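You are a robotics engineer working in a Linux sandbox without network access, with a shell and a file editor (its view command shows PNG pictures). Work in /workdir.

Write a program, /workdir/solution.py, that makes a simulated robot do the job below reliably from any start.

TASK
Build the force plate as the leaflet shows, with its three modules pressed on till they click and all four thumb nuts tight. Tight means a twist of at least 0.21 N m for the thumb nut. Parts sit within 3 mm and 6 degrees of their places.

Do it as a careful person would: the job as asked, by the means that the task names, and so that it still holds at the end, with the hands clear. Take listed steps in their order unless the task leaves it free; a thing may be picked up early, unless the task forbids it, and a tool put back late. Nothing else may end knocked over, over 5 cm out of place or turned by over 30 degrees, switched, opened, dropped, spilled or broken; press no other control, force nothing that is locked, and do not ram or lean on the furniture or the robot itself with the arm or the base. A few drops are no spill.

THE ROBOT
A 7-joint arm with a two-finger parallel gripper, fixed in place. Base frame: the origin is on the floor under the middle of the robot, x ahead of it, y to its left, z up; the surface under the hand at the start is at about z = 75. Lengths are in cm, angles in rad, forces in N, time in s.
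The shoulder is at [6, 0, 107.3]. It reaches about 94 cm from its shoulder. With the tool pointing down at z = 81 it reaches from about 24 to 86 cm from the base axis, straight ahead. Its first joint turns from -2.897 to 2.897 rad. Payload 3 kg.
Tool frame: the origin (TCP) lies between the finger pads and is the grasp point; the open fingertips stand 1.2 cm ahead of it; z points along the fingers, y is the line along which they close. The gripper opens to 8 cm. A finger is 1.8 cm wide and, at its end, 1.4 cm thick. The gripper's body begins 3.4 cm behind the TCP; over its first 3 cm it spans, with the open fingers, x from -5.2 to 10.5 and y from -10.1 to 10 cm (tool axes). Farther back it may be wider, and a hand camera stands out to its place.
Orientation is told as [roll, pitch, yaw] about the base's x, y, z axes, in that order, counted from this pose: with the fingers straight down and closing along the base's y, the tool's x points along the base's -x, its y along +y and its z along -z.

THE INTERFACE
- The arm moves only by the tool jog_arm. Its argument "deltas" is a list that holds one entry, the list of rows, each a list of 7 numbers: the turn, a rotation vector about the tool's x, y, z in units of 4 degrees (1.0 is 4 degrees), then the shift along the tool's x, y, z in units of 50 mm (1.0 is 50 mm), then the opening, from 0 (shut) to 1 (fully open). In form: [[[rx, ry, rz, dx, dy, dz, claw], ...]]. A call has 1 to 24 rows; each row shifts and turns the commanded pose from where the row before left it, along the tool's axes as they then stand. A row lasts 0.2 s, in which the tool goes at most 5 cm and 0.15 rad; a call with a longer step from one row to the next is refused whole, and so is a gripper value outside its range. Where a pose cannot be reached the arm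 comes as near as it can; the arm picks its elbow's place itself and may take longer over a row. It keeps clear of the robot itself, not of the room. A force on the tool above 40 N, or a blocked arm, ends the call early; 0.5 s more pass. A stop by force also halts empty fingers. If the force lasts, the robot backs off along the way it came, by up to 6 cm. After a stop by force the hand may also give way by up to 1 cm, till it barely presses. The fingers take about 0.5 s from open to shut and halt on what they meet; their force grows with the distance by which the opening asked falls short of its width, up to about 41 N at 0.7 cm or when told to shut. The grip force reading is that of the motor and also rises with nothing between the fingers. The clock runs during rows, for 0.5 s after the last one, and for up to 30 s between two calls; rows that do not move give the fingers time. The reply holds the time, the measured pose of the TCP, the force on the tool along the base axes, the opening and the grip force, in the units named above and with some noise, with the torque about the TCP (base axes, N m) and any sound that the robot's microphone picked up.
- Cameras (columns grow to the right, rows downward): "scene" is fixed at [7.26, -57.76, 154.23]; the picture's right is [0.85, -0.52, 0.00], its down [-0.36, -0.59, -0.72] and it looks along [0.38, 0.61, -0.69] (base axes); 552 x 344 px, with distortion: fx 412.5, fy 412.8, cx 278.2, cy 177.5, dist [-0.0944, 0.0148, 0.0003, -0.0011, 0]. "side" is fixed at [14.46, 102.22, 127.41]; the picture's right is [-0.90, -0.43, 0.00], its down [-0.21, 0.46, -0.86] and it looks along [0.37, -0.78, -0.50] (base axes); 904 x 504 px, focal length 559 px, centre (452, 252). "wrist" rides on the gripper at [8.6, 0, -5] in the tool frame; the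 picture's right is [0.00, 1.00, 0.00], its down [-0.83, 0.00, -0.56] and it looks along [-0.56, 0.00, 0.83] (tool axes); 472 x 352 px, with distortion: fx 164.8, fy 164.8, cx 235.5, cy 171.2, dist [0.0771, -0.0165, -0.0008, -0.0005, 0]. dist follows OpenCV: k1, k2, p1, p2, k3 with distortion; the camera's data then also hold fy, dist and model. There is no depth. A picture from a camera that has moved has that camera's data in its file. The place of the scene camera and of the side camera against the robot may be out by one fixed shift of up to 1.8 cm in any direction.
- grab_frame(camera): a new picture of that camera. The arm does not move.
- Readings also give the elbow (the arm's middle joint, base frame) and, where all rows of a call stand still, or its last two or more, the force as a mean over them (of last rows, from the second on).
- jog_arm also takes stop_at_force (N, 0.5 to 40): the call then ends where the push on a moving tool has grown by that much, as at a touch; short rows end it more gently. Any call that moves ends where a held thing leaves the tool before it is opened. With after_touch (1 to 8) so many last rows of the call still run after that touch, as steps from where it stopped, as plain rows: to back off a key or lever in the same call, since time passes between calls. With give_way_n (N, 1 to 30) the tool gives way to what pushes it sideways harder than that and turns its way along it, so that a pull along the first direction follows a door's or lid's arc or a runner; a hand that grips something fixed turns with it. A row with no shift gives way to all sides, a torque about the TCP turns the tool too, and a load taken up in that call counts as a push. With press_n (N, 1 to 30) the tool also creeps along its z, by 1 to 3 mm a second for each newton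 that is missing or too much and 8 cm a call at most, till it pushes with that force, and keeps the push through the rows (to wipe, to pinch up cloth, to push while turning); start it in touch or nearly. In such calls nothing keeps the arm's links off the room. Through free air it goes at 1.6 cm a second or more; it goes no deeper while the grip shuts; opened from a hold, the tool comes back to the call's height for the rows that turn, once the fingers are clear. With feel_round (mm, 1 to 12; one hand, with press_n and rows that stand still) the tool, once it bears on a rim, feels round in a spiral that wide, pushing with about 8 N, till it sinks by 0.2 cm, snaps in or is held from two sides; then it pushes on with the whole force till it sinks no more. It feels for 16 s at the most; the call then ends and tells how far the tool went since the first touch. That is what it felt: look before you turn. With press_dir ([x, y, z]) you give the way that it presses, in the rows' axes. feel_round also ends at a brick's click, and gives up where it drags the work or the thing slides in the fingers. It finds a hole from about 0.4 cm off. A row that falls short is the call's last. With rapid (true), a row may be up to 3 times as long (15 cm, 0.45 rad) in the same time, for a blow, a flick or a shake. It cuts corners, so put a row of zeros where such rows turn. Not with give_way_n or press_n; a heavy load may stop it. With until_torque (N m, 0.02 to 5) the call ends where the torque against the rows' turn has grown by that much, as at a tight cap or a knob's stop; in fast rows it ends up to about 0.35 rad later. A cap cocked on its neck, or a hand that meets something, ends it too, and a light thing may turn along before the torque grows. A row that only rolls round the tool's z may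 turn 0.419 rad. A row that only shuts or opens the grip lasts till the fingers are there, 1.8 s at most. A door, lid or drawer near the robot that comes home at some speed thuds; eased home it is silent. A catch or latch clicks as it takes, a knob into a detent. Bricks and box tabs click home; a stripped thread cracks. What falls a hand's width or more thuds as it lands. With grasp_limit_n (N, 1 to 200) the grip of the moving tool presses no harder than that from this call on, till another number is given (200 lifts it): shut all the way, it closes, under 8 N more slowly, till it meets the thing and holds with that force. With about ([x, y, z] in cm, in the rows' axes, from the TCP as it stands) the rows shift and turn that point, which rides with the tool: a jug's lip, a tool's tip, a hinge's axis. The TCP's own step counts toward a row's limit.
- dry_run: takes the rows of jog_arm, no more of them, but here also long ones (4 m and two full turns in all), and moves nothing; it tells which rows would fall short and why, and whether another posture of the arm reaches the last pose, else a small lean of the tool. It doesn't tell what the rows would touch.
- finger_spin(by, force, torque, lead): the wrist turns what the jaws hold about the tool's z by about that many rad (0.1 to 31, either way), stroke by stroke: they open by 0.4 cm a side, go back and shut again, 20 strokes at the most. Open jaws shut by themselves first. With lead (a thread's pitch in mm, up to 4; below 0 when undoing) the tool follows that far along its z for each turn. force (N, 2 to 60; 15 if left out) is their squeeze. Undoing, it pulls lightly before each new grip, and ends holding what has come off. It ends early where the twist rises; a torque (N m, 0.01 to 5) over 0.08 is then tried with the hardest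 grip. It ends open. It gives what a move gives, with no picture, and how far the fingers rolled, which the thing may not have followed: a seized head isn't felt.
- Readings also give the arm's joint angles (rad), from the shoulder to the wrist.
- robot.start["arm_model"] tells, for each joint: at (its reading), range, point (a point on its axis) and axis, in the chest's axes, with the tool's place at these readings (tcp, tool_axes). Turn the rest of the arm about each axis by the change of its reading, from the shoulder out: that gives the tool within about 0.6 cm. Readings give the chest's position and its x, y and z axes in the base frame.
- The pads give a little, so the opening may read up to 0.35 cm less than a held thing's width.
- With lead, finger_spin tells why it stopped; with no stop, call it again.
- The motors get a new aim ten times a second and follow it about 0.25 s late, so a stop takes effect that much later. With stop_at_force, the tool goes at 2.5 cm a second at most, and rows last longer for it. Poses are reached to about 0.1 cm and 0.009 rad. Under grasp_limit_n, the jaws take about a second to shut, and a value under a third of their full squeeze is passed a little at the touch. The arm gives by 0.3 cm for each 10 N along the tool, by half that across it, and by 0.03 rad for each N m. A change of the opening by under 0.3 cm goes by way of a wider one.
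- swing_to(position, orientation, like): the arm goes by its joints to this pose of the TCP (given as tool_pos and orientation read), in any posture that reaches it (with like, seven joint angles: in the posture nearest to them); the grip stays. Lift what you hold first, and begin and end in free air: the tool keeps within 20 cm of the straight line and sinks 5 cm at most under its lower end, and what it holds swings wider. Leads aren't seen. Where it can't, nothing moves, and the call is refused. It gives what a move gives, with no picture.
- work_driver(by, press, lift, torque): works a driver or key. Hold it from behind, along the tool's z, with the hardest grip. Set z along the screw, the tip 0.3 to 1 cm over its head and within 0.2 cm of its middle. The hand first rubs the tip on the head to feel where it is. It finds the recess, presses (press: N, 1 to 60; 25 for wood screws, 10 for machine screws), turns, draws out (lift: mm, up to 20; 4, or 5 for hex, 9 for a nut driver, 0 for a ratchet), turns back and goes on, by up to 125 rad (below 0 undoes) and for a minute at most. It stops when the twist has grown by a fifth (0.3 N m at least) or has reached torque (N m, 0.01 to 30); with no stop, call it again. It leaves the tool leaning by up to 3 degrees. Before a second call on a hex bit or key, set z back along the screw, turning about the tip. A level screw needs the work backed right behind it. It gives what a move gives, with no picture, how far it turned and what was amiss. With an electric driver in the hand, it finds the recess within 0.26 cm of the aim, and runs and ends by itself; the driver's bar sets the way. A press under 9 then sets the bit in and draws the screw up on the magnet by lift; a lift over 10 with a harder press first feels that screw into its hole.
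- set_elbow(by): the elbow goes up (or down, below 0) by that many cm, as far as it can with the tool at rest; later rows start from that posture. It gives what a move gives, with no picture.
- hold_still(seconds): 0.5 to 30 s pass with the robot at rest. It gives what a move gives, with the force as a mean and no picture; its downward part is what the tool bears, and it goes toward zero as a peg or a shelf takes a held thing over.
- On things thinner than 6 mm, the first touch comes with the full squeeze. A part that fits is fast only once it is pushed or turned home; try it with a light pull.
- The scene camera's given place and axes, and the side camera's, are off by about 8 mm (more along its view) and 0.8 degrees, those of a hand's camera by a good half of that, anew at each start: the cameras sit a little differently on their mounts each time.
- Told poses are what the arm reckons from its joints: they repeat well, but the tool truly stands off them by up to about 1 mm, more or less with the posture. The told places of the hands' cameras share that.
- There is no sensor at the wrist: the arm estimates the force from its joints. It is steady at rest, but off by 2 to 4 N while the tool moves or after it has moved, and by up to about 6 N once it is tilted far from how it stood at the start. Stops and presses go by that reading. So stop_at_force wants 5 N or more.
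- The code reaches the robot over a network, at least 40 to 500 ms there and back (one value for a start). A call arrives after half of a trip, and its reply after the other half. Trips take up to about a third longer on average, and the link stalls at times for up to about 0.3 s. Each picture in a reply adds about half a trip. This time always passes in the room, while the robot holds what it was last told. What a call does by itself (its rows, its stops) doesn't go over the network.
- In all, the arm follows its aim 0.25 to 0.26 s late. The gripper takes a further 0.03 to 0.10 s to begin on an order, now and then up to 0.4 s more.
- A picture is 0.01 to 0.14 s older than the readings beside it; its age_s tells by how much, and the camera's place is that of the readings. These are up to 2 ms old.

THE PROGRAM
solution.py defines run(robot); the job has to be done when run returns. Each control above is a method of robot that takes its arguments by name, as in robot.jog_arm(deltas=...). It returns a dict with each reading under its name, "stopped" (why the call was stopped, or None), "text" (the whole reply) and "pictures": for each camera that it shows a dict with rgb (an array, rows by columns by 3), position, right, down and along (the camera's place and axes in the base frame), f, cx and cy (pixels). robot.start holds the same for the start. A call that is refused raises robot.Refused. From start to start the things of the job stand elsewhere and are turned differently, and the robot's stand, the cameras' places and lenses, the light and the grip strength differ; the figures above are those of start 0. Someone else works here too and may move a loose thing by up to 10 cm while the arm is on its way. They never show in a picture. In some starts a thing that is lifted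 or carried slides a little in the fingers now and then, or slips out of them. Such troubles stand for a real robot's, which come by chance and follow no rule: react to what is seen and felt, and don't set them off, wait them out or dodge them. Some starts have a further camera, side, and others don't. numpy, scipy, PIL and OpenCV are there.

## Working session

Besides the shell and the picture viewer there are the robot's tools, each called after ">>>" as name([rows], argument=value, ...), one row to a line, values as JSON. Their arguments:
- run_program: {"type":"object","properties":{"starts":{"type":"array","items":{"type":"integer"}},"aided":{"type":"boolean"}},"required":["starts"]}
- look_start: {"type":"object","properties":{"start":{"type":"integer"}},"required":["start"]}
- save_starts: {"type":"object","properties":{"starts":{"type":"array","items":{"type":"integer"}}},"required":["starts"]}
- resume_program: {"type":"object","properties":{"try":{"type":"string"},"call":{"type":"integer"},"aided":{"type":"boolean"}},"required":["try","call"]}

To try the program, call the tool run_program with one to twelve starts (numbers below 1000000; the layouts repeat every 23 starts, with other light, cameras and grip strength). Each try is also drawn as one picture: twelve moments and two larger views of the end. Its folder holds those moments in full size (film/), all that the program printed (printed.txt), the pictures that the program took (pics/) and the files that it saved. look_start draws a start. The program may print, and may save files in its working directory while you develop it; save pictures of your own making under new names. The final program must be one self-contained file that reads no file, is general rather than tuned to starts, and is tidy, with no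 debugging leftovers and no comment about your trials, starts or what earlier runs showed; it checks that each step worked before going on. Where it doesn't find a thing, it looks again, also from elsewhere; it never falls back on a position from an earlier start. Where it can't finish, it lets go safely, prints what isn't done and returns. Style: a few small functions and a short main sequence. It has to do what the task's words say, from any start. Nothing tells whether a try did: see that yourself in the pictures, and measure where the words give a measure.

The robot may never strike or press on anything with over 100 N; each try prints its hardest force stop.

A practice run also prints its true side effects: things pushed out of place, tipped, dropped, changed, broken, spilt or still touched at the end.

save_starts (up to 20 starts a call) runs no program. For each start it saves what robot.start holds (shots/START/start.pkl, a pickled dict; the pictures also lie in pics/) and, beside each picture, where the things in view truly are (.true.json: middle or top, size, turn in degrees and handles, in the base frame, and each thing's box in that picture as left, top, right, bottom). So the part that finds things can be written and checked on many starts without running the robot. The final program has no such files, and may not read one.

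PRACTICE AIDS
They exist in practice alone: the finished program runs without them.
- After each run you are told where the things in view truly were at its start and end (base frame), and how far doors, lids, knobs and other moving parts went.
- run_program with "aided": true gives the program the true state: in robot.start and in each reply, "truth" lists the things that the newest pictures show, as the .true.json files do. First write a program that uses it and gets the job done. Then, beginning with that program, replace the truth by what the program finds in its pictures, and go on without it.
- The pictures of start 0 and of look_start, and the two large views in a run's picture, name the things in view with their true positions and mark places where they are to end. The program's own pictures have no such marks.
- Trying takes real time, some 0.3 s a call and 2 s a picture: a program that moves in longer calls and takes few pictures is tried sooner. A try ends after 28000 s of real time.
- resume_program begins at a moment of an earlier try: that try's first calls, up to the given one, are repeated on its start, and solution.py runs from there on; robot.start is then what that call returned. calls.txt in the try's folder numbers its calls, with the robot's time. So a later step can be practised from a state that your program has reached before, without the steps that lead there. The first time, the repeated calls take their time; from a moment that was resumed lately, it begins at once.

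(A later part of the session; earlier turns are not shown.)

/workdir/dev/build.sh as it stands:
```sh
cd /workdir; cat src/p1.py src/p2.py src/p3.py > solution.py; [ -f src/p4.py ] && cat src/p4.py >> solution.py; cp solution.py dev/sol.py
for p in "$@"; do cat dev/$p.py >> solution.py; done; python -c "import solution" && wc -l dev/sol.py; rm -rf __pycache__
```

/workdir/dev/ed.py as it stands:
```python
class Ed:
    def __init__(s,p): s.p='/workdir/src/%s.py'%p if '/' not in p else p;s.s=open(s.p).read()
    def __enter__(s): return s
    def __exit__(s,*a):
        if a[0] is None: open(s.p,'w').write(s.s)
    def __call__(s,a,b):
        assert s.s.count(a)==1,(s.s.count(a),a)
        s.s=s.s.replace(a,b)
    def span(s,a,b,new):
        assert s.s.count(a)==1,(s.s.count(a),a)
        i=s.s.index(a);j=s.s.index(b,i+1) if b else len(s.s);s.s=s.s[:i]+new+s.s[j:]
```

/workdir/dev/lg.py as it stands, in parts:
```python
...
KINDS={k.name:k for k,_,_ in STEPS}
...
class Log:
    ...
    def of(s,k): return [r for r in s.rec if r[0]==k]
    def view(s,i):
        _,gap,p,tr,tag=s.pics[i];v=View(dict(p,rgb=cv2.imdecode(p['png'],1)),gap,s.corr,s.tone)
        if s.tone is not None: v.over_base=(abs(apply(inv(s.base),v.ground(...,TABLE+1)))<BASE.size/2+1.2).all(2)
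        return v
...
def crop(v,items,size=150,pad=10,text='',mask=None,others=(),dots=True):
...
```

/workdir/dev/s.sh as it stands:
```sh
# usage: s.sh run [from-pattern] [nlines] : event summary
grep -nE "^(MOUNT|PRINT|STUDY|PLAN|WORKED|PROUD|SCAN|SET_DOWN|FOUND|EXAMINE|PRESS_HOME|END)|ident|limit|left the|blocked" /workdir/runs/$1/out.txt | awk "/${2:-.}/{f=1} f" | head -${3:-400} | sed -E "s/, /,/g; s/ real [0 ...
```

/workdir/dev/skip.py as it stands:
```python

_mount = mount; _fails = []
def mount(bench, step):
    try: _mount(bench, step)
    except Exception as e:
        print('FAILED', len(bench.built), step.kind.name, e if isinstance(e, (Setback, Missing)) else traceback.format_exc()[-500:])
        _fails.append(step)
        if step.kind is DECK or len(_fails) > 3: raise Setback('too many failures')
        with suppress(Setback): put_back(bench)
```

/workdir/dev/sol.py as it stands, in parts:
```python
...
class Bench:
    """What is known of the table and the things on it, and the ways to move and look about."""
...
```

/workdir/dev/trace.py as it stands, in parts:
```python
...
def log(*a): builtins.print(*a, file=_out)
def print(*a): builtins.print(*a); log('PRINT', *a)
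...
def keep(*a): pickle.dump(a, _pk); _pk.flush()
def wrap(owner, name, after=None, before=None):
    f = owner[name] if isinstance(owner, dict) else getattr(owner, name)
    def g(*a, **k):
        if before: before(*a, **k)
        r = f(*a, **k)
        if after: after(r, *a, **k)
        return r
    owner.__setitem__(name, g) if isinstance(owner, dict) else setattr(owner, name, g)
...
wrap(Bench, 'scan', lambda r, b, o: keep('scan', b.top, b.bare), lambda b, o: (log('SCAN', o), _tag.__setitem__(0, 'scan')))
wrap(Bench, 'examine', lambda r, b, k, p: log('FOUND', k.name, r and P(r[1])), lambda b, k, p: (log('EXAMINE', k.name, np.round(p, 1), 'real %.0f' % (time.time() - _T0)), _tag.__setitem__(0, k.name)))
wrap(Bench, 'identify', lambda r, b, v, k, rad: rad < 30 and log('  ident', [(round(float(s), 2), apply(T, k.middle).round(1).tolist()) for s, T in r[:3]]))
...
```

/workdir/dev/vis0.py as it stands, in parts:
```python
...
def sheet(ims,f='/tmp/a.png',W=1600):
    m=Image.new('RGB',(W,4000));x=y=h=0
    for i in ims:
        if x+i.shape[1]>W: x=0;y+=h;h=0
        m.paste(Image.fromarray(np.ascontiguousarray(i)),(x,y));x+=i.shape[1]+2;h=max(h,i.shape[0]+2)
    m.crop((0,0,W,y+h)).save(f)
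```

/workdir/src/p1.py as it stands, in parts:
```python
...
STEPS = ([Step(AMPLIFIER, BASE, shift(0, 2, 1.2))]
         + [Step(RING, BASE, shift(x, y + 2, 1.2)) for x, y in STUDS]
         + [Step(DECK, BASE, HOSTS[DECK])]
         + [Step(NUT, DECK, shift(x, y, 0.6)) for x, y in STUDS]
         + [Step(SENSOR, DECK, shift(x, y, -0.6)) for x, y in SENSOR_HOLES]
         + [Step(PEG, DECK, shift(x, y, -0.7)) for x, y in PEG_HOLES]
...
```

```bash
cd /workdir/dev && cat > /tmp/e4.py <<'E'
from ed import Ed
with Ed('/workdir/dev/trace.py') as e:
    e("lambda r, b, k, p: log('FOUND'","lambda r, b, k, p, *a: log('FOUND'")
    e("lambda b, k, p: (log('EXAMINE'","lambda b, k, p, *a: (log('EXAMINE'")
    e("        if before: before(*a, **k)\n","        if before: safe(before, *a, **k)\n")
    e("        if after: after(r, *a, **k)\n","        if after: safe(after, r, *a, **k)\n")
    e("def wrap(owner","def safe(f, *a, **k):\n    try: f(*a, **k)\n    except Exception as e: log('HOOK ERROR', repr(e))\ndef wrap(owner")
with Ed('/workdir/dev/skip.py') as e:
    e("except Exception as e:","except (Setback, Missing) as e:")
    e("e if isinstance(e, (Setback, Missing)) else traceback.format_exc()[-500:]","e")
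E
PYTHONPATH=. python /tmp/e4.py; cat > smoke.py <<'E'

STEPS[:] = STEPS[:2]
_st = Bench.straighten
def _straighten(b):
    if b.built and not hasattr(b, 'did'):
        b.did = 1; b.arm.reading = dict(b.arm.reading, **{'joint angles': [1] * 7})
    _st(b)
Bench.straighten = _straighten
E
bash build.sh trace skip smoke; for r in ../runs/021_*; do echo $(basename $r) $(grep -m1 -B200 SURVEY $r/out.txt | grep -c PIC) $(grep -m1 -o ' q \[[-0-9.]*' $r/out.txt) $(grep SURVEY $r/out.txt | cut -c7-50) $(grep LEAFLET $r/out.txt | tail -1 | cut -c8-70); done | sed 's/, /,/g'; grep -h "'like'" ../runs/021_*/out.txt | cut -c1-330 | head -3
```

```text
1476 dev/sol.py
021_start51 9 q [0.1 [50.21,49.56,75.0] [0.0,0.0,-45.0] [ 0. 28921.5 [67.84,61.33,75.0] [0.0,-60.0,42.6]
021_start52 9 q [-0.1 [38.12,46.66,75.0] [0.0,0.0,-47.8] [-0. 39983.0 [62.45,54.1,75.0] [-0.0,-60.0,41.5]
021_start53 9 q [0.0 [35.36,49.53,75.0] [0.0,0.0,-45.2] [-0. 37747.0 [50.3,60.52,75.0] [0.0,-60.0,42.7]
021_start54 9 q [0.3 [45.09,19.73,75.0] [0.0,0.0,-91.6] [-0. 61682.5 [66.54,15.3,75.0] [-0.0,-60.0,2.6]
021_start58 8 q [-0.2 [63.48,31.66,75.0] [0.0,0.0,-111.8] [ 0 28735.5 [81.38,20.24,75.0] [0.0,-60.0,-1.5]
021_start61 10 q [0.3 [42.51,35.37,75.0] [0.0,0.0,-45.1] [ 0. 43322.5 [51.19,53.53,75.0] [-0.0,-60.0,39.8]
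021_start62 9 q [0.4 [47.23,35.88,75.0] [0.0,0.0,-3.5] [ 0.1 39161.0 [71.31,30.38,75.0] [0.0,-60.0,0.5]
021_start63 10 q [-0.3 [47.21,35.1,75.0] [0.0,0.0,-48.2] [-0.1 42218.5 [53.51,55.82,75.0] [-0.0,-60.0,46.4]
021_start65 9 q [0.1 [45.87,38.84,75.0] [0.0,0.0,-45.0] [-0. 39724.5 [55.14,59.71,75.0] [-0.0,-60.0,38.8]
021_start70 9 q [0.3 [42.03,46.2,75.0] [0.0,0.0,-45.6] [ 0.0 41015.0 [55.97,58.43,75.0] [-0.0,-60.0,49.2]
021_start72 9 q [0.1 [48.58,43.71,75.0] [0.0,0.0,-37.6] [-0. 34239.5 [61.18,52.92,75.0] [0.0,-60.0,44.2]
021_start73 9 q [0.0 [33.58,51.66,75.0] [0.0,0.0,-44.9] [-0. 39796.0 [48.35,65.86,75.0] [-0.0,-60.0,51.0]
 #42 0 {'position': [32.97, 32.19, 102.08], 'orientation': [0.0, 0.002, 0.869], 'like': [0.616, -0.332, 0.253, 2.553, 0.103, 0.915, -0.077]} 50.2 [32.93, 32.23, 102.08] [0.004, 0.0, 0.869] F [2.2, -1.0, 2.6] T [0.04, 0.07, 0.05] g 8.0 0.1 q [0.3, 2.6, 0.1, 0.9, -0.1]   (1.7s)
 #30 0 {'position': [38.55, 26.5, 102.03], 'orientation': [0.002, 0.0, 0.686], 'like': [0.264, -0.349, 0.414, 2.552, 0.175, 0.92, -0.14]} 39.2 [38.54, 26.51, 101.99] [0.004, 0.004, 0.684] F [0.9, 1.8, -1.6] T [-0.17, 0.09, -0.06] g 8.0 0.0 q [0.4, 2.6, 0.2, 0.9, -0.1]   (4.1s)
 #31 0 {'position': [34.94, 30.46, 102.04], 'orientation': [0.0, 0.003, 0.808], 'like': [0.457, -0.339, 0.347, 2.552, 0.143, 0.918, -0.108]} 36.5 [34.93, 30.45, 102.01] [0.0, -0.002, 0.807] F [0.5, 0.5, -0.6] T [-0.02, 0.19, -0.07] g 8.02 0.0 q [0.3, 2.6, 0.1, 0.9, -0.1]   (1.2s)
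```

>>> run_program(starts=[65])

```text
start 65: the program ran to its end; ended at 128 s after 109 calls; force stops 0; side effects: none; picture: runs/022_start65/film.png
truly, at the start (base frame, cm): force plate base middle [45.9, 38.9, 77.6], turned -45.0 degrees; load ring middle [37.6, 18.0, 76.1], turned 0.0 degrees; load ring middle [54.0, 14.7, 76.1], turned 131.0 degrees; load ring middle [58.6, 23.1, 76.1], turned -9.0 degrees; load ring middle [66.9, -6.8, 76.1], turned 89.0 degrees; deck plate middle [26.6, 74.1, 78.0], turned 51.0 degrees; fence peg middle [53.8, 6.1, 76.8], turned -57.0 degrees; fence peg middle [81.9, 25.6, 76.8], turned 14.0 degrees; fence peg middle [79.3, 10.2, 76.8], turned 128.0 degrees; fence peg middle [79.3, 35.4, 76.8], turned 101.0 degrees; vibration sensor middle [72.2, 12.1, 77.1], turned -98.0 degrees; vibration sensor middle [72.9, -0.2, 77.1], turned 1.0 degrees; backing board middle [8.5, 61.6, 75.6], turned -103.0 degrees; pine test piece middle [22.1, 41.0, 77.2], turned 133.0 degrees; amplifier module middle [62.4, 2.9, 75.9], turned 94.0 degrees; battery module middle [68.5, 17.9, 76.5], turned 22.0 degrees
truly, at the end (base frame, cm): force plate base middle [45.9, 38.9, 77.6], turned -45.0 degrees; load ring middle [37.6, 18.0, 76.1], turned 0.0 degrees; load ring middle [37.0, 44.8, 77.3], turned 146.0 degrees; load ring middle [58.6, 23.1, 76.1], turned -9.0 degrees; load ring middle [66.9, -6.8, 76.1], turned 89.0 degrees; deck plate middle [26.6, 74.1, 78.0], turned 51.0 degrees; fence peg middle [53.8, 6.1, 76.8], turned -57.0 degrees; fence peg middle [81.9, 25.6, 76.8], turned 14.0 degrees; fence peg middle [79.3, 10.2, 76.8], turned 128.0 degrees; fence peg middle [79.3, 35.4, 76.8],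 turned 101.0 degrees; vibration sensor middle [72.2, 12.1, 77.1], turned -98.0 degrees; vibration sensor middle [72.9, -0.2, 77.1], turned 1.0 degrees; backing board middle [8.5, 61.6, 75.6], turned -103.0 degrees; pine test piece middle [22.1, 41.0, 77.2], turned 133.0 degrees; amplifier module middle [47.4, 40.3, 77.1], turned 135.0 degrees; battery module middle [68.5, 17.9, 76.5], turned 22.0 degrees
The force plate is built.
```

```bash
cd /workdir && grep -c "HOOK ERROR" runs/022_start65/out.txt; bash dev/build.sh trace skip; rm -rf dev/src023; cp -r src dev/src023; python -m pyflakes dev/sol.py 2>&1 | head
```

```text
0
1476 dev/sol.py
python3.13: No module named pyflakes
```

>>> run_program(starts=[72,73,51,52,53,58,63,65,70,54,62,61])

```text
start 72: the program ran to its end; ended at 2367 s after 1329 calls; force stops 0; side effects: none; picture: runs/023_start72/film.png
truly, at the start (base frame, cm): force plate base middle [48.5, 43.7, 77.6], turned -38.0 degrees; load ring middle [40.9, 25.3, 76.1], turned 77.0 degrees; load ring middle [46.4, 19.8, 76.1], turned -138.0 degrees; load ring middle [85.8, 34.9, 76.1], turned -107.0 degrees; load ring middle [72.3, 7.4, 76.1], turned 154.0 degrees; deck plate middle [23.9, 71.9, 78.0], turned -111.0 degrees; fence peg middle [67.5, 22.3, 76.8], turned -131.0 degrees; fence peg middle [31.8, 27.2, 76.8], turned 57.0 degrees; fence peg middle [65.0, 47.2, 76.8], turned 143.0 degrees; fence peg middle [71.3, 15.1, 76.8], turned 155.0 degrees; vibration sensor middle [56.8, 4.8, 77.1], turned -136.0 degrees; vibration sensor middle [62.7, 31.0, 77.1], turned 97.0 degrees; backing board middle [21.7, 52.5, 75.6], turned 143.0 degrees; pine test piece middle [9.9, 48.7, 77.2], turned -30.0 degrees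; amplifier module middle [61.4, 23.8, 75.9], turned -72.0 degrees; battery module middle [78.1, 0.4, 76.5], turned 25.0 degrees
truly, at the end (base frame, cm): force plate base middle [48.6, 43.7, 77.6], turned -38.0 degrees; load ring middle [39.0, 48.4, 77.3], turned 84.0 degrees; load ring middle [44.1, 55.1, 77.3], turned -131.0 degrees; load ring middle [60.7, 42.2, 77.3], turned 172.0 degrees; load ring middle [55.5, 35.4, 77.3], turned 158.0 degrees; deck plate middle [49.9, 45.2, 80.0], turned 142.0 degrees; fence peg middle [48.9, 49.9, 79.5], turned -83.0 degrees; fence peg middle [50.9, 40.6, 79.5], turned 25.0 degrees; fence peg middle [63.2, 50.3, 75.7], turned -149.0 degrees; fence peg middle [45.2, 45.0, 79.5], turned -166.0 degrees; vibration sensor middle [58.2, 38.8, 79.9], turned -176.0 degrees; vibration sensor middle [41.6, 51.6, 79.9], turned 59.0 degrees; backing board middle [50.0, 45.4, 79.6], turned 143.0 degrees; pine test piece middle [50.0, 45.2, 82.4], turned -38.0 degrees; amplifier module middle [49.8, 45.2, 77.1], turned -38.0 degrees; battery module middle [40.8, 40.4, 77.7], turned -37.0 degrees
thumb nut: it slipped out of the fingers; trying again
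thumb nut: it stands proud of its seat; trying again
thumb nut: it stands proud of its seat; trying again
thumb nut: it stands proud of its seat; trying again
fence peg: it slipped out of the fingers; trying again
solution.py:1506: UserWarning: Gimbal lock detected. Setting third angle to zero since it is not possible to uniquely determine all angles.
  try: f(*a, **k)
FAILED 15 fence peg no fence peg was found
pine test piece: it slipped out of the fingers; trying again
The force plate is built.

start 73: the program ran to its end; ended at 2069 s after 1374 calls; force stops 1, the hardest at 40 N; side effects: none; picture: runs/023_start73/film.png
truly, at the start (base frame, cm): force plate base middle [33.6, 51.7, 77.6], turned -45.0 degrees; load ring middle [18.2, 47.1, 76.1], turned -9.0 degrees; load ring middle [25.0, 36.3, 76.1], turned 64.0 degrees; load ring middle [58.2, 15.0, 76.1], turned 104.0 degrees; load ring middle [54.1, 8.2, 76.1], turned -66.0 degrees; deck plate middle [-5.2, 76.1, 76.6], turned 53.0 degrees; fence peg middle [31.9, 25.8, 76.8], turned 106.0 degrees; fence peg middle [62.5, 45.5, 76.8], turned -44.0 degrees; fence peg middle [51.4, 55.1, 76.8], turned -157.0 degrees; fence peg middle [65.7, 25.1, 76.8], turned -46.0 degrees; vibration sensor middle [39.5, 18.9, 77.1], turned -63.0 degrees; vibration sensor middle [56.8, 35.3, 75.9], turned 126.0 degrees; backing board middle [2.7, 62.2, 75.6], turned -145.0 degrees; pine test piece middle [14.4, 60.2, 77.2], turned 53.0 degrees; amplifier module middle [52.8, 25.3, 75.9], turned -18.0 degrees; battery module middle [69.7, 45.1, 76.5], turned -81.0 degrees
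truly, at the end (base frame, cm): force plate base middle [33.4, 51.6, 77.6], turned -45.0 degrees; load ring middle [39.2, 42.5, 77.3], turned 35.0 degrees; load ring middle [24.4, 57.5, 77.3], turned 91.0 degrees; load ring middle [45.2, 48.4, 77.3], turned 89.0 degrees; load ring middle [30.5, 63.4, 77.3], turned 7.0 degrees; deck plate middle [34.9, 53.0, 80.0], turned -45.0 degrees; fence peg middle [35.2, 48.3, 79.5], turned 148.0 degrees; fence peg middle [30.2, 53.4, 79.5], turned 19.0 degrees; fence peg middle [34.6, 57.7, 79.5], turned -121.0 degrees; fence peg middle [39.6, 52.6, 79.5], turned -1.0 degrees; vibration sensor middle [42.3, 45.6, 79.9], turned -136.0 degrees; vibration sensor middle [27.5, 60.4, 79.9], turned 121.0 degrees; backing board middle [34.8, 53.0, 79.6], turned 134.0 degrees; pine test piece middle [34.8, 53.1, 82.4], turned 134.0 degrees; amplifier module middle [34.9, 53.0, 77.1], turned -45.0 degrees; battery module middle [25.2, 49.4, 77.7], turned -45.0 degrees
amplifier module: it slipped out of the fingers; trying again
load ring: it slipped out of the fingers; trying again
thumb nut: it slipped out of the fingers; trying again
thumb nut: something is in the way of the fingers; trying again
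thumb nut: it slipped out of the fingers; trying again
thumb nut: it is no longer where it was; trying again
solution.py:1506: UserWarning: Gimbal lock detected. Setting third angle to zero since it is not possible to uniquely determine all angles.
  try: f(*a, **k)
thumb nut: it is no longer where it was; trying again
thumb nut: the fingers did not get a good hold; trying again
thumb nut: the fingers did not get a good hold; trying again
thumb nut: the fingers did not get a good hold; trying again
thumb nut: it is no longer where it was; trying again
thumb nut: the fingers did not get a good hold; trying again
thumb nut: the fingers did not get a good hold; trying again
thumb nut: it is no longer where it was; trying again
thumb nut: it is no longer where it was; trying again
thumb nut: the fingers did not get a good hold; trying again
FAILED 9 thumb nut the thumb nut could not be put in place
backing board: it slipped out of the fingers; trying again
The force plate is built.

start 51: the program ran to its end; ended at 1268 s after 778 calls; force stops 0; side effects: none; picture: runs/023_start51/film.png
truly, at the start (base frame, cm): force plate base middle [50.2, 49.6, 77.6], turned -45.0 degrees; load ring middle [40.3, 29.5, 76.1], turned -24.0 degrees; load ring middle [91.4, 13.1, 76.1], turned 141.0 degrees; load ring middle [74.6, 18.5, 76.1], turned 88.0 degrees; load ring middle [71.3, 4.9, 76.1], turned -141.0 degrees; deck plate middle [13.1, 76.5, 76.6], turned 103.0 degrees; fence peg middle [73.2, 49.3, 76.8], turned 159.0 degrees; fence peg middle [69.6, 55.2, 76.8], turned 82.0 degrees; fence peg middle [64.9, 21.2, 76.8], turned 23.0 degrees; fence peg middle [63.3, 10.6, 76.8], turned 48.0 degrees; vibration sensor middle [65.6, 53.7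, 77.1], turned 13.0 degrees; vibration sensor middle [53.5, 18.6, 77.1], turned 170.0 degrees; backing board middle [28.7, 59.9, 75.6], turned 50.0 degrees; pine test piece middle [54.2, 66.6, 77.2], turned -46.0 degrees; amplifier module middle [39.2, 38.8, 75.9], turned 176.0 degrees; battery module middle [73.3, 10.8, 76.5], turned 117.0 degrees
truly, at the end (base frame, cm): force plate base middle [50.2, 49.6, 77.6], turned -45.0 degrees; load ring middle [41.3, 55.5, 77.3], turned 4.0 degrees; load ring middle [56.1, 40.7, 77.3], turned -24.0 degrees; load ring middle [47.1, 61.4, 77.3], turned 104.0 degrees; load ring middle [62.0, 46.6, 77.3], turned -113.0 degrees; deck plate middle [51.7, 51.0, 80.0], turned -45.0 degrees; fence peg middle [51.3, 55.7, 79.5], turned 120.0 degrees; fence peg middle [52.1, 46.2, 79.5], turned 30.0 degrees; fence peg middle [56.4, 50.7, 79.5], turned 60.0 degrees; fence peg middle [47.0, 51.4, 79.5], turned 90.0 degrees; vibration sensor middle [44.2, 58.4, 79.9], turned 177.0 degrees; vibration sensor middle [59.2, 43.6, 79.9], turned 107.0 degrees; backing board middle [51.9, 51.0, 79.6], turned 135.0 degrees; pine test piece middle [52.0, 51.1, 82.4], turned -45.0 degrees; amplifier module middle [51.6, 51.0, 77.1], turned 135.0 degrees; battery module middle [42.1, 47.4, 77.8], turned 135.0 degrees
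thumb nut: it slipped out of the fingers; trying again
vibration sensor: it slipped out of the fingers; trying again
The force plate is built.

start 52: the program ran to its end; ended at 1155 s after 734 calls; force stops 0; side effects: none; picture: runs/023_start52/film.png
truly, at the start (base frame, cm): force plate base middle [38.2, 46.6, 77.6], turned -48.0 degrees; load ring middle [55.6, 16.1, 76.1], turned 161.0 degrees; load ring middle [37.7, 18.3, 76.1], turned 156.0 degrees; load ring middle [61.3, 1.7, 76.1], turned 175.0 degrees; load ring middle [69.3, 10.2, 76.1], turned 159.0 degrees; deck plate middle [24.4, 73.7, 77.6], turned 22.0 degrees; fence peg middle [51.0, 9.3, 76.8], turned -9.0 degrees; fence peg middle [51.9, 51.9, 76.8], turned 174.0 degrees; fence peg middle [79.0, 32.8, 76.8], turned 159.0 degrees; fence peg middle [57.8, 21.5, 76.8], turned 29.0 degrees; vibration sensor middle [92.8, 19.2, 77.1], turned -81.0 degrees; vibration sensor middle [74.3, 33.8, 75.9], turned -53.0 degrees; backing board middle [12.2, 53.9, 75.6], turned 51.0 degrees; pine test piece middle [28.7, 33.0, 77.2], turned -70.0 degrees; amplifier module middle [46.6, 15.2, 75.9], turned 134.0 degrees; battery module middle [37.4, 26.3, 76.5], turned -45.0 degrees
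truly, at the end (base frame, cm): force plate base middle [38.1, 46.7, 77.6], turned -48.0 degrees; load ring middle [35.7, 58.7, 77.3], turned -124.0 degrees; load ring middle [49.7, 43.1, 77.3], turned 169.0 degrees; load ring middle [29.5, 53.0, 77.3], turned -93.0 degrees; load ring middle [43.5, 37.5, 77.3], turned -158.0 degrees; deck plate middle [39.6, 48.0, 80.0], turned -48.0 degrees; fence peg middle [44.3, 47.4, 79.5], turned 17.0 degrees; fence peg middle [39.8, 43.3, 79.5], turned -127.0 degrees; fence peg middle [35.0, 48.6, 79.5], turned -82.0 degrees; fence peg middle [39.5, 52.8, 79.5], turned 85.0 degrees; vibration sensor middle [32.6, 55.8, 79.9], turned -69.0 degrees; vibration sensor middle [46.6, 40.3, 79.9], turned 145.0 degrees; backing board middle [39.8, 48.0, 79.6], turned 132.0 degrees; pine test piece middle [39.7, 48.0, 82.4], turned -48.0 degrees; amplifier module middle [39.6, 48.0, 77.1], turned 132.0 degrees; battery module middle [29.9, 44.9, 77.8], turned -48.0 degrees
The force plate is built.

start 53: the program ran to its end; ended at 1294 s after 733 calls; force stops 0; side effects: none; picture: runs/023_start53/film.png
truly, at the start (base frame, cm): force plate base middle [35.4, 49.5, 77.6], turned -45.0 degrees; load ring middle [56.9, 30.1, 76.1], turned -108.0 degrees; load ring middle [30.8, 31.6, 76.1], turned -6.0 degrees; load ring middle [45.4, 20.3, 76.1], turned -167.0 degrees; load ring middle [70.7, 15.6, 76.1], turned -9.0 degrees; deck plate middle [20.4, 82.6, 77.4], turned -148.0 degrees; fence peg middle [39.1, 63.4, 76.8], turned 137.0 degrees; fence peg middle [48.1, 10.7, 76.8], turned -160.0 degrees; fence peg middle [59.3, 47.9, 75.7], turned -53.0 degrees; fence peg middle [51.1, 25.9,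 76.8], turned -115.0 degrees; vibration sensor middle [68.7, 40.2, 77.1], turned 31.0 degrees; vibration sensor middle [53.0, 53.8, 77.1], turned -151.0 degrees; backing board middle [-2.0, 70.0, 75.6], turned 103.0 degrees; pine test piece middle [11.5, 61.6, 77.2], turned -86.0 degrees; amplifier module middle [24.3, 37.3, 75.9], turned -141.0 degrees; battery module middle [65.4, 23.2, 76.5], turned 0.0 degrees
truly, at the end (base frame, cm): force plate base middle [35.3, 49.5, 77.6], turned -45.0 degrees; load ring middle [26.3, 55.3, 77.3], turned -47.0 degrees; load ring middle [41.2, 40.5, 77.3], turned 23.0 degrees; load ring middle [32.3, 61.3, 77.3], turned -122.0 degrees; load ring middle [47.1, 46.4, 77.3], turned 11.0 degrees; deck plate middle [36.8, 51.0, 80.0], turned 135.0 degrees; fence peg middle [37.2, 46.3, 79.5], turned -148.0 degrees; fence peg middle [36.4, 55.7, 79.5], turned -82.0 degrees; fence peg middle [41.5, 50.6, 79.5], turned -162.0 degrees; fence peg middle [32.1, 51.3, 79.5], turned -71.0 degrees; vibration sensor middle [29.3, 58.4, 79.9], turned 151.0 degrees; vibration sensor middle [44.2, 43.6, 79.9], turned -15.0 degrees; backing board middle [36.9, 51.0, 79.6], turned 135.0 degrees; pine test piece middle [36.9, 50.9, 82.4], turned -45.0 degrees; amplifier module middle [36.8, 50.9, 77.1], turned -45.0 degrees; battery module middle [27.1, 47.2, 77.7], turned -45.0 degrees
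fence peg: it is no longer where it was; trying again
The force plate is built.

start 58: the program ran to its end; ended at 1256 s after 695 calls; force stops 0; side effects: none; picture: runs/023_start58/film.png
truly, at the start (base frame, cm): force plate base middle [63.5, 31.7, 77.6], turned -112.0 degrees; load ring middle [80.0, -9.1, 76.1], turned -171.0 degrees; load ring middle [55.3, -6.3, 76.1], turned 177.0 degrees; load ring middle [45.9, 23.5, 76.1], turned 67.0 degrees; load ring middle [83.1, -14.7, 76.1], turned 7.0 degrees; deck plate middle [64.9, 67.5, 78.2], turned -126.0 degrees; fence peg middle [61.9, 4.9, 76.8], turned 25.0 degrees; fence peg middle [55.0, 8.0, 76.8], turned 62.0 degrees; fence peg middle [59.2, -11.7, 76.8], turned -79.0 degrees; fence peg middle [73.0, -20.2, 76.8], turned 149.0 degrees; vibration sensor middle [58.1, -1.1, 77.1], turned -171.0 degrees; vibration sensor middle [55.1, 12.1, 77.1], turned 162.0 degrees; backing board middle [46.9, 70.9, 75.6], turned -122.0 degrees; pine test piece middle [44.7, 57.2, 77.2], turned 153.0 degrees; amplifier module middle [62.4, -5.7, 75.9], turned -175.0 degrees; battery module middle [63.0, -24.2, 76.5], turned -83.0 degrees
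truly, at the end (base frame, cm): force plate base middle [63.5, 31.7, 77.6], turned -112.0 degrees; load ring middle [65.3, 19.7, 77.3], turned -163.0 degrees; load ring middle [65.3, 42.2, 77.3], turned -130.0 degrees; load ring middle [57.6, 22.8, 77.3], turned 120.0 degrees; load ring middle [73.1, 39.1, 77.3], turned 81.0 degrees; deck plate middle [65.3, 31.0, 80.0], turned -112.0 degrees; fence peg middle [63.8, 35.5, 79.5], turned 49.0 degrees; fence peg middle [61.2, 28.8, 79.5], turned 55.0 degrees; fence peg middle [66.9, 26.6, 79.5], turned -26.0 degrees; fence peg middle [69.5, 33.2, 79.5], turned -172.0 degrees; vibration sensor middle [61.5, 21.3, 79.9], turned -104.0 degrees; vibration sensor middle [69.2, 40.8, 79.9], turned -144.0 degrees; backing board middle [65.3, 31.0, 79.6], turned 68.0 degrees; pine test piece middle [65.3, 31.0, 82.4], turned 68.0 degrees; amplifier module middle [65.3, 30.9, 77.1], turned -112.0 degrees; battery module middle [58.2, 38.3, 77.7], turned 67.0 degrees
thumb nut: it is no longer where it was; trying again
The force plate is built.

start 63: the program ran to its end; ended at 1489 s after 787 calls; force stops 0; side effects: none; picture: runs/023_start63/film.png
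truly, at the start (base frame, cm): force plate base middle [47.2, 35.1, 77.6], turned -48.0 degrees; load ring middle [43.7, 13.2, 76.1], turned -19.0 degrees; load ring middle [62.0, -2.5, 76.1], turned 140.0 degrees; load ring middle [79.8, -6.9, 76.1], turned 173.0 degrees; load ring middle [91.6, 2.0, 76.1], turned -78.0 degrees; deck plate middle [15.3, 68.4, 77.7], turned -165.0 degrees; fence peg middle [67.6, 12.6, 76.8], turned -106.0 degrees; fence peg middle [62.9, 43.1, 76.8], turned 87.0 degrees; fence peg middle [55.6, 5.3, 76.8], turned 76.0 degrees; fence peg middle [46.0, 8.4, 76.8], turned -121.0 degrees; vibration sensor middle [68.2, 16.2, 75.9], turned -57.0 degrees; vibration sensor middle [77.9, 31.5, 77.1], turned 42.0 degrees; backing board middle [24.9, 49.3, 75.6], turned 35.0 degrees; pine test piece middle [29.8, 25.2, 77.2], turned 148.0 degrees; amplifier module middle [48.9, 3.5, 75.9], turned -159.0 degrees; battery module middle [61.0, 16.4, 76.5], turned -99.0 degrees
truly, at the end (base frame, cm): force plate base middle [47.2, 35.1, 77.6], turned -48.0 degrees; load ring middle [52.5, 25.8, 77.3], turned -8.0 degrees; load ring middle [38.5, 41.4, 77.3], turned 178.0 degrees; load ring middle [44.7, 47.1, 77.3], turned -103.0 degrees; load ring middle [58.7, 31.4, 77.3], turned -152.0 degrees; deck plate middle [48.7, 36.4, 80.0], turned 132.0 degrees; fence peg middle [44.0, 37.0, 79.5], turned -135.0 degrees; fence peg middle [48.8, 31.7, 79.5], turned 158.0 degrees; fence peg middle [48.6, 41.1, 79.5], turned 162.0 degrees; fence peg middle [53.4, 35.8, 79.5], turned -93.0 degrees; vibration sensor middle [55.7, 28.6, 79.9], turned -63.0 degrees; vibration sensor middle [41.7, 44.2, 79.9], turned 71.0 degrees; backing board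 middle [48.7, 36.4, 79.6], turned 131.0 degrees; pine test piece middle [48.7, 36.3, 82.4], turned 132.0 degrees; amplifier module middle [48.7, 36.4, 77.1], turned 133.0 degrees; battery module middle [38.9, 33.3, 77.7], turned -48.0 degrees
load ring: it slipped out of the fingers; trying again
The force plate is built.

start 65: the program ran to its end; ended at 1534 s after 959 calls; force stops 0; side effects: none; picture: runs/023_start65/film.png
truly, at the start (base frame, cm): force plate base middle [45.9, 38.9, 77.6], turned -45.0 degrees; load ring middle [37.6, 18.0, 76.1], turned 0.0 degrees; load ring middle [54.0, 14.7, 76.1], turned 131.0 degrees; load ring middle [58.6, 23.1, 76.1], turned -9.0 degrees; load ring middle [66.9, -6.8, 76.1], turned 89.0 degrees; deck plate middle [26.6, 74.1, 78.0], turned 51.0 degrees; fence peg middle [53.8, 6.1, 76.8], turned -57.0 degrees; fence peg middle [81.9, 25.6, 76.8], turned 14.0 degrees; fence peg middle [79.3, 10.2, 76.8], turned 128.0 degrees; fence peg middle [79.3, 35.4, 76.8], turned 101.0 degrees; vibration sensor middle [72.2, 12.1, 77.1], turned -98.0 degrees; vibration sensor middle [72.9, -0.2, 77.1], turned 1.0 degrees; backing board middle [8.5, 61.6, 75.6], turned -103.0 degrees; pine test piece middle [22.1, 41.0, 77.2], turned 133.0 degrees; amplifier module middle [62.4, 2.9, 75.9], turned 94.0 degrees; battery module middle [68.5, 17.9, 76.5], turned 22.0 degrees
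truly, at the end (base frame, cm): force plate base middle [46.0, 38.7, 77.6], turned -45.0 degrees; load ring middle [57.8, 35.6, 77.3], turned 43.0 degrees; load ring middle [37.0, 44.6, 77.3], turned 150.0 degrees; load ring middle [43.0, 50.6, 77.3], turned -6.0 degrees; load ring middle [51.8, 29.7, 77.3], turned 109.0 degrees; deck plate middle [47.3, 40.2, 80.0], turned -45.0 degrees; fence peg middle [47.0, 44.9, 79.5], turned 32.0 degrees; fence peg middle [52.0, 39.8, 79.5], turned 27.0 degrees; fence peg middle [42.6, 40.6, 79.5], turned 163.0 degrees; fence peg middle [47.7, 35.5, 79.5], turned -154.0 degrees; vibration sensor middle [39.9, 47.7, 79.9], turned 83.0 degrees; vibration sensor middle [54.7, 32.8, 79.9], turned 120.0 degrees; backing board middle [47.4, 40.3, 79.6], turned -46.0 degrees; pine test piece middle [47.4, 40.1, 82.4], turned 135.0 degrees; amplifier module middle [47.4, 40.1, 77.1], turned 135.0 degrees; battery module middle [37.8, 36.5, 77.7], turned -44.0 degrees
load ring: it slipped out of the fingers; trying again
vibration sensor: it slipped out of the fingers; trying again
vibration sensor: something is in the way of the fingers; trying again
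vibration sensor: something is in the way of the fingers; trying again
vibration sensor: something is in the way of the fingers; trying again
vibration sensor: the fingers did not get a good hold; trying again
vibration sensor: it slipped out of the fingers; trying again
vibration sensor: it slipped out of the fingers; trying again
The force plate is built.

start 70: the program ran to its end; ended at 1493 s after 944 calls; force stops 4, the hardest at 42 N; side effects: none; picture: runs/023_start70/film.png
truly, at the start (base frame, cm): force plate base middle [42.1, 46.2, 77.6], turned -46.0 degrees; load ring middle [64.8, 3.3, 76.1], turned 105.0 degrees; load ring middle [60.2, 12.4, 76.1], turned -44.0 degrees; load ring middle [45.6, 14.3, 76.1], turned 130.0 degrees; load ring middle [65.1, 21.7, 76.1], turned -12.0 degrees; deck plate middle [19.2, 74.4, 78.2], turned -175.0 degrees; fence peg middle [57.9, 50.9, 76.8], turned -136.0 degrees; fence peg middle [83.8, 27.6, 76.8], turned 111.0 degrees; fence peg middle [76.3, 36.7, 76.8], turned -76.0 degrees; fence peg middle [88.5, 16.7, 76.8], turned -151.0 degrees; vibration sensor middle [68.0, 9.2, 77.1], turned -141.0 degrees; vibration sensor middle [61.5, 40.7, 77.1], turned 16.0 degrees; backing board middle [10.8, 53.4, 75.6], turned 162.0 degrees; pine test piece middle [28.5, 37.6, 77.2], turned 149.0 degrees; amplifier module middle [56.6, 23.6, 75.9], turned -176.0 degrees; battery module middle [42.0, 20.4, 76.5], turned -72.0 degrees
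truly, at the end (base frame, cm): force plate base middle [41.6, 45.4, 77.6], turned -49.0 degrees; load ring middle [46.9, 36.1, 77.3], turned 110.0 degrees; load ring middle [53.1, 41.6, 77.3], turned -33.0 degrees; load ring middle [39.4, 57.5, 77.3], turned -99.0 degrees; load ring middle [33.0, 51.9, 77.3], turned 53.0 degrees; deck plate middle [43.1, 46.8, 80.0], turned 131.0 degrees; fence peg middle [43.0, 51.5, 79.5], turned -65.0 degrees; fence peg middle [43.1, 42.1, 79.5], turned 145.0 degrees; fence peg middle [38.4, 47.5, 79.5], turned -67.0 degrees; fence peg middle [47.7, 46.1, 79.5], turned -124.0 degrees; vibration sensor middle [36.1, 54.7, 79.9], turned 85.0 degrees; vibration sensor middle [50.0, 38.9, 79.9], turned -67.0 degrees; backing board middle [43.1, 46.8, 79.6], turned 132.0 degrees; pine test piece middle [43.0, 46.7, 82.4], turned 131.0 degrees; amplifier module middle [43.1, 46.7, 77.1], turned -50.0 degrees; battery module middle [33.3, 43.7, 77.7], turned -48.0 degrees
thumb nut: it slipped out of the fingers; trying again
vibration sensor: it slipped out of the fingers; trying again
vibration sensor: it slipped out of the fingers; trying again
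vibration sensor: it slipped out of the fingers; trying again
vibration sensor: it slipped out of the fingers; trying again
fence peg: it slipped out of the fingers; trying again
solution.py:1506: UserWarning: Gimbal lock detected. Setting third angle to zero since it is not possible to uniquely determine all angles.
  try: f(*a, **k)
The force plate is built.

start 54: the program ran to its end; ended at 1242 s after 756 calls; force stops 0; side effects: none; picture: runs/023_start54/film.png
truly, at the start (base frame, cm): force plate base middle [45.2, 19.7, 77.6], turned -92.0 degrees; load ring middle [66.6, -17.2, 76.1], turned -19.0 degrees; load ring middle [58.9, -30.1, 76.1], turned -174.0 degrees; load ring middle [73.6, -11.1, 76.1], turned 87.0 degrees; load ring middle [53.7, -4.1, 76.1], turned -70.0 degrees; deck plate middle [47.5, 60.3, 78.1], turned 163.0 degrees; fence peg middle [58.4, 7.6, 76.8], turned 96.0 degrees; fence peg middle [35.9, -20.0, 76.8], turned 76.0 degrees; fence peg middle [54.8, -12.8, 76.8], turned -125.0 degrees; fence peg middle [49.0, -2.9, 76.8], turned 159.0 degrees; vibration sensor middle [45.3, -22.9, 77.1], turned -107.0 degrees; vibration sensor middle [40.2, -28.6, 77.1], turned 149.0 degrees; backing board middle [41.5, 68.3, 75.6], turned 17.0 degrees; pine test piece middle [40.5, 42.4, 77.2], turned 86.0 degrees; amplifier module middle [30.1, 26.4, 75.9], turned -61.0 degrees; battery module middle [34.2, -31.8, 76.5], turned -3.0 degrees
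truly, at the end (base frame, cm): force plate base middle [45.1, 19.6, 77.6], turned -92.0 degrees; load ring middle [50.9, 8.9, 77.3], turned 39.0 degrees; load ring middle [43.2, 30.2, 77.3], turned -131.0 degrees; load ring middle [42.6, 9.2, 77.3], turned 85.0 degrees; load ring middle [51.6, 29.9, 77.3], turned 4.0 degrees; deck plate middle [47.1, 19.5, 80.0], turned 88.0 degrees; fence peg middle [43.9, 16.0, 79.5], turned 33.0 degrees; fence peg middle [50.0, 15.7, 79.5], turned 120.0 degrees; fence peg middle [44.1, 23.2, 79.5], turned -85.0 degrees; fence peg middle [50.3, 22.9, 79.5], turned -159.0 degrees; vibration sensor middle [46.6, 9.0, 79.9], turned 13.0 degrees; vibration sensor middle [47.4, 30.0, 79.9], turned -78.0 degrees; backing board middle [47.0, 19.5, 79.6], turned -92.0 degrees; pine test piece middle [47.1, 19.5, 82.4], turned 88.0 degrees; amplifier module middle [47.1, 19.5, 77.1], turned -92.0 degrees; battery module middle [37.9, 24.1, 77.7], turned 88.0 degrees
The force plate is built.

start 62: the program ran to its end; ended at 1201 s after 716 calls; force stops 1, the hardest at 40 N; side effects: none; picture: runs/023_start62/film.png
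truly, at the start (base frame, cm): force plate base middle [47.3, 35.9, 77.6], turned -3.0 degrees; load ring middle [45.5, 4.8, 76.1], turned -30.0 degrees; load ring middle [42.8, -3.3, 76.1], turned -154.0 degrees; load ring middle [54.0, -12.5, 76.1], turned -88.0 degrees; load ring middle [81.9, -5.4, 76.1], turned 75.0 degrees; deck plate middle [45.8, 76.2, 77.4], turned -159.0 degrees; fence peg middle [42.0, 14.2, 76.8], turned -19.0 degrees; fence peg middle [50.2, -2.6, 76.8], turned -154.0 degrees; fence peg middle [51.0, 8.1, 76.8], turned -83.0 degrees; fence peg middle [37.8, 21.7, 76.8], turned -148.0 degrees; vibration sensor middle [66.9, -15.0, 77.1], turned -17.0 degrees; vibration sensor middle [75.1, 2.0, 77.1], turned 153.0 degrees; backing board middle [39.4, 68.2, 75.6], turned -76.0 degrees; pine test piece middle [42.3, 52.6, 77.2], turned 151.0 degrees; amplifier module middle [39.2, -22.2, 75.9], turned -104.0 degrees; battery module middle [32.3, 2.1, 76.5], turned -11.0 degrees
truly, at the end (base frame, cm): force plate base middle [47.1, 36.0, 77.6], turned -3.0 degrees; load ring middle [36.5, 34.3, 77.3], turned -1.0 degrees; load ring middle [36.9, 42.7, 77.3], turned -97.0 degrees; load ring middle [57.6, 33.2, 77.3], turned -31.0 degrees; load ring middle [58.0, 41.6, 77.3], turned 86.0 degrees; deck plate middle [47.2, 38.0, 80.0], turned 178.0 degrees; fence peg middle [50.9, 40.9, 79.5], turned 23.0 degrees; fence peg middle [50.6, 34.8, 79.5], turned -110.0 degrees; fence peg middle [43.4, 35.1, 79.5], turned -52.0 degrees; fence peg middle [43.7, 41.2, 79.5], turned -134.0 degrees; vibration sensor middle [57.7, 37.6, 79.9], turned -4.0 degrees; vibration sensor middle [36.7, 38.4, 79.9], turned 153.0 degrees; backing board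 middle [47.2, 38.0, 79.6], turned -2.0 degrees; pine test piece middle [47.2, 37.9, 82.4], turned 177.0 degrees; amplifier module middle [47.2, 38.0, 77.1], turned -3.0 degrees; battery module middle [42.6, 28.8, 77.7], turned 177.0 degrees
The force plate is built.

start 61: the program ran to its end; ended at 1301 s after 740 calls; force stops 0; side effects: none; picture: runs/023_start61/film.png
truly, at the start (base frame, cm): force plate base middle [42.4, 35.4, 77.6], turned -45.0 degrees; load ring middle [74.5, 33.8, 76.1], turned -88.0 degrees; load ring middle [83.5, 7.4, 76.1], turned -42.0 degrees; load ring middle [53.7, 44.9, 76.1], turned -68.0 degrees; load ring middle [64.1, 19.4, 76.1], turned -96.0 degrees; deck plate middle [21.8, 60.0, 78.1], turned -69.0 degrees; fence peg middle [34.3, 17.9, 76.8], turned -106.0 degrees; fence peg middle [49.8, 0.1, 76.8], turned -147.0 degrees; fence peg middle [57.9, 0.7, 76.8], turned 87.0 degrees; fence peg middle [70.7, 8.0, 76.8], turned -165.0 degrees; vibration sensor middle [67.9, 31.6, 77.1], turned -172.0 degrees; vibration sensor middle [80.2, 22.3, 77.1], turned 111.0 degrees; backing board middle [1.3, 65.9, 75.6], turned 49.0 degrees; pine test piece middle [14.2, 42.7, 77.2], turned -38.0 degrees; amplifier module middle [63.4, -5.8, 75.9], turned 64.0 degrees; battery module middle [74.8, -5.6, 76.5], turned -100.0 degrees
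truly, at the end (base frame, cm): force plate base middle [42.4, 35.3, 77.6], turned -45.0 degrees; load ring middle [39.4, 47.1, 77.3], turned -103.0 degrees; load ring middle [54.2, 32.3, 77.3], turned 108.0 degrees; load ring middle [48.3, 26.4, 77.3], turned -32.0 degrees; load ring middle [33.4, 41.2, 77.3], turned -21.0 degrees; deck plate middle [43.9, 36.7, 80.0], turned 135.0 degrees; fence peg middle [39.3, 37.1, 79.5], turned -61.0 degrees; fence peg middle [43.5, 41.4, 79.5], turned -56.0 degrees; fence peg middle [48.7, 36.3, 79.5], turned 134.0 degrees; fence peg middle [44.3, 32.0, 79.5], turned -90.0 degrees; vibration sensor middle [36.5, 44.1, 79.9], turned 142.0 degrees; vibration sensor middle [51.4, 29.3, 79.9], turned 23.0 degrees; backing board middle [43.9, 36.7, 79.6], turned 135.0 degrees; pine test piece middle [43.8, 36.7, 82.4], turned -45.0 degrees; amplifier module middle [43.8, 36.7, 77.1], turned 134.0 degrees; battery module middle [34.2, 33.1, 77.7], turned -45.0 degrees
load ring: it is no longer where it was; trying again
The force plate is built.
```

```bash
cd /workdir/dev; grep -h "^END" ../runs/023_*/out.txt | tr '\n' ' '; echo; grep -n "passed its limit" ../runs/023_*/out.txt | sed -E 's/ T \[.*//; s/, /,/g; s/..\/runs\/023_//' | cut -c1-170; bash s.sh 023_start73 "MOUNT 9" 60 | grep -v "ident\|EXAMINE\|FOUND" | cut -c1-120
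```

```text
END real 2041 END real 1917 END real 2037 END real 1980 END real 2052 END real 2054 END real 2000 END real 2106 END real 2327 END real 2301 END real 4320 END real 2899 
start62/out.txt:983: #681 1  1141.8 [42.58,28.65,80.42] [0.002,0.003,1.52] F [0.8,0.8,3.5]
start70/out.txt:868: #648 1  1045.6 [56.93,41.87,77.48] [-0.138,-0.168,-2.93] F [0.2,2.6,-0.5]
start70/out.txt:873: #651 3  1053.6 [56.5,41.73,80.78] [-0.097,-0.107,-2.929] F [9.9,1.2,-26.1]
start70/out.txt:874: #652 5  1054.8 [56.26,41.97,83.42] [-0.073,-0.047,-2.93] F [1.1,0.6,1.7]
start70/out.txt:1289: #916 1  1454.7 [33.24,43.63,80.44] [0.002,0.009,0.983] F [0.1,1.2,0.1]
start73/out.txt:1888: #1343 1  2026.3 [25.17,49.22,80.4] [0.0,0.009,1.042] F [3.2,-1.5,0.9]
684:MOUNT 9 thumb nut t 834.8 call 505
685:SCAN 0.0
790:STUDY thumb nut 5 score 0.42 [55.41,35.4,76.1] [180.0,78.4,138.1] low -0.66
793:PLAN thumb nut 193 cost 26.1 [34.7,61.0,77.1,-75.9,-7.8,-10.1] open 4.9 STAGE
798:PLAN thumb nut 210 cost 24.7 [34.8,61.2,77.0,-68.9,2.9,-7.5] open 4.9 STAGE
804:PRINT thumb nut: something is in the way of the fingers; trying again
826:STUDY thumb nut 5 score 0.42 [55.38,35.4,76.14] [-180.0,79.5,137.9] low -0.59
829:PLAN thumb nut 213 cost 24.0 [34.7,61.0,77.2,-76.8,2.7,-11.7] open 5.0 STAGE
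838:SET_DOWN 9 t 987.9 call 623
840: #625 24 992.9 [60.08,9.91,85.68] [0.007,-0.347,1.552] F [-1.1,-0.9,-0.9] stopped in row 22: the held thing left the
841:PRINT thumb nut: it slipped out of the fingers; trying again
868:STUDY thumb nut 5 score 0.24 [61.28,16.49,76.4] [0.0,77.0,-124.1] low 0.08
871:PLAN thumb nut 83 cost 7.7 [17.3,55.8,76.7,38.5,12.5,-15.6] open 8.0 STAGE
875:PRINT thumb nut: it is no longer where it was; trying again
897:STUDY thumb nut 5 score 0.24 [60.02,15.0,76.68] [-55.2,90.0,0.0] low 0.22
900:PLAN thumb nut 361 cost 19.5 [16.2,56.9,77.4,31.5,-16.4,49.2] open 5.2 STAGE
909:SET_DOWN 9 t 1075.6 call 675
937:STUDY thumb nut 5 score 0.23 [55.57,28.61,76.65] [-72.0,90.0,0.0] low 0.19
940:PLAN thumb nut 159 cost 6.0 [32.0,56.9,76.7,40.0,-0.0,-0.0] open 8.0 STAGE
944:PRINT thumb nut: it is no longer where it was; trying again
966:STUDY thumb nut 5 score 0.19 [54.65,29.49,76.52] [11.3,90.0,0.0] low 0.06
```

```bash
cd /workdir/dev && cat > t35.py <<'E'
# usage: t35.py run kind first count : crops of the views of study calls
from lg import *
L=Log(sys.argv[1]);ims=[]
R=[r for r in L.of('study') if sys.argv[2] in r[3]];print(len(R))
for j in eval(sys.argv[3]):
    _,i,n,name,g,f,(s,T)=R[j];k=KINDS[name]
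    ims+=[crop(L.view(i+m),[(k,T)],size=260,pad=22,text='%d: %d %.2f'%(j,i+m,s)) for m in range(3)]
sheet(ims)
E
rm -f /tmp/a.png; bash s.sh 023_start73 "MOUNT 6" 60 | grep "MOUNT\|FOUND\|PRINT\|ident" | head -22| cut -c1-120;  OMP_NUM_THREADS=1 python t35.py 023_start73 nut "[1,2,3,4]"
```

```text
335:MOUNT 6 thumb nut t 329.2 call 228
340: ident [(0.76,[38.0,28.8,76.1]),(0.72,[46.4,34.0,76.1]),(0.03,[39.6,18.0,76.0])]
341:FOUND thumb nut [37.99,28.84,75.0] [0.0,-0.0,-2.2]
428:MOUNT 7 thumb nut t 467.5 call 302
433: ident [(0.78,[46.4,34.0,76.1]),(0.07,[39.1,17.2,76.1]),(0.04,[56.1,34.8,76.0])]
434:FOUND thumb nut [46.4,33.95,75.0] [0.0,-0.0,2.0]
447:PRINT thumb nut: it slipped out of the fingers; trying again
456: ident [(0.69,[22.1,57.4,77.3]),(0.15,[41.1,50.5,80.5])]
460: ident []
461:FOUND thumb nut None
466: ident [(0.79,[82.0,24.7,76.1]),(0.78,[77.4,16.4,76.0])]
481:FOUND thumb nut [81.97,24.72,74.99] [-0.0,0.0,-154.6]
576:MOUNT 8 thumb nut t 669.6 call 417
581: ident [(0.71,[77.4,16.4,76.0])]
596:FOUND thumb nut [77.45,16.4,74.99] [0.0,0.0,-171.6]
684:MOUNT 9 thumb nut t 834.8 call 505
726: ident [(0.7,[32.1,63.9,77.3])]
730: ident [(0.66,[22.8,56.1,77.2]),(0.1,[41.4,49.9,80.5])]
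734: ident [(0.68,[31.9,64.7,77.3]),(0.16,[39.2,51.3,80.5])]
738: ident [(0.64,[22.9,55.8,77.2]),(0.35,[41.0,50.5,80.5])]
739:FOUND thumb nut None
744: ident [(0.69,[31.9,64.9,77.3])]
17
```

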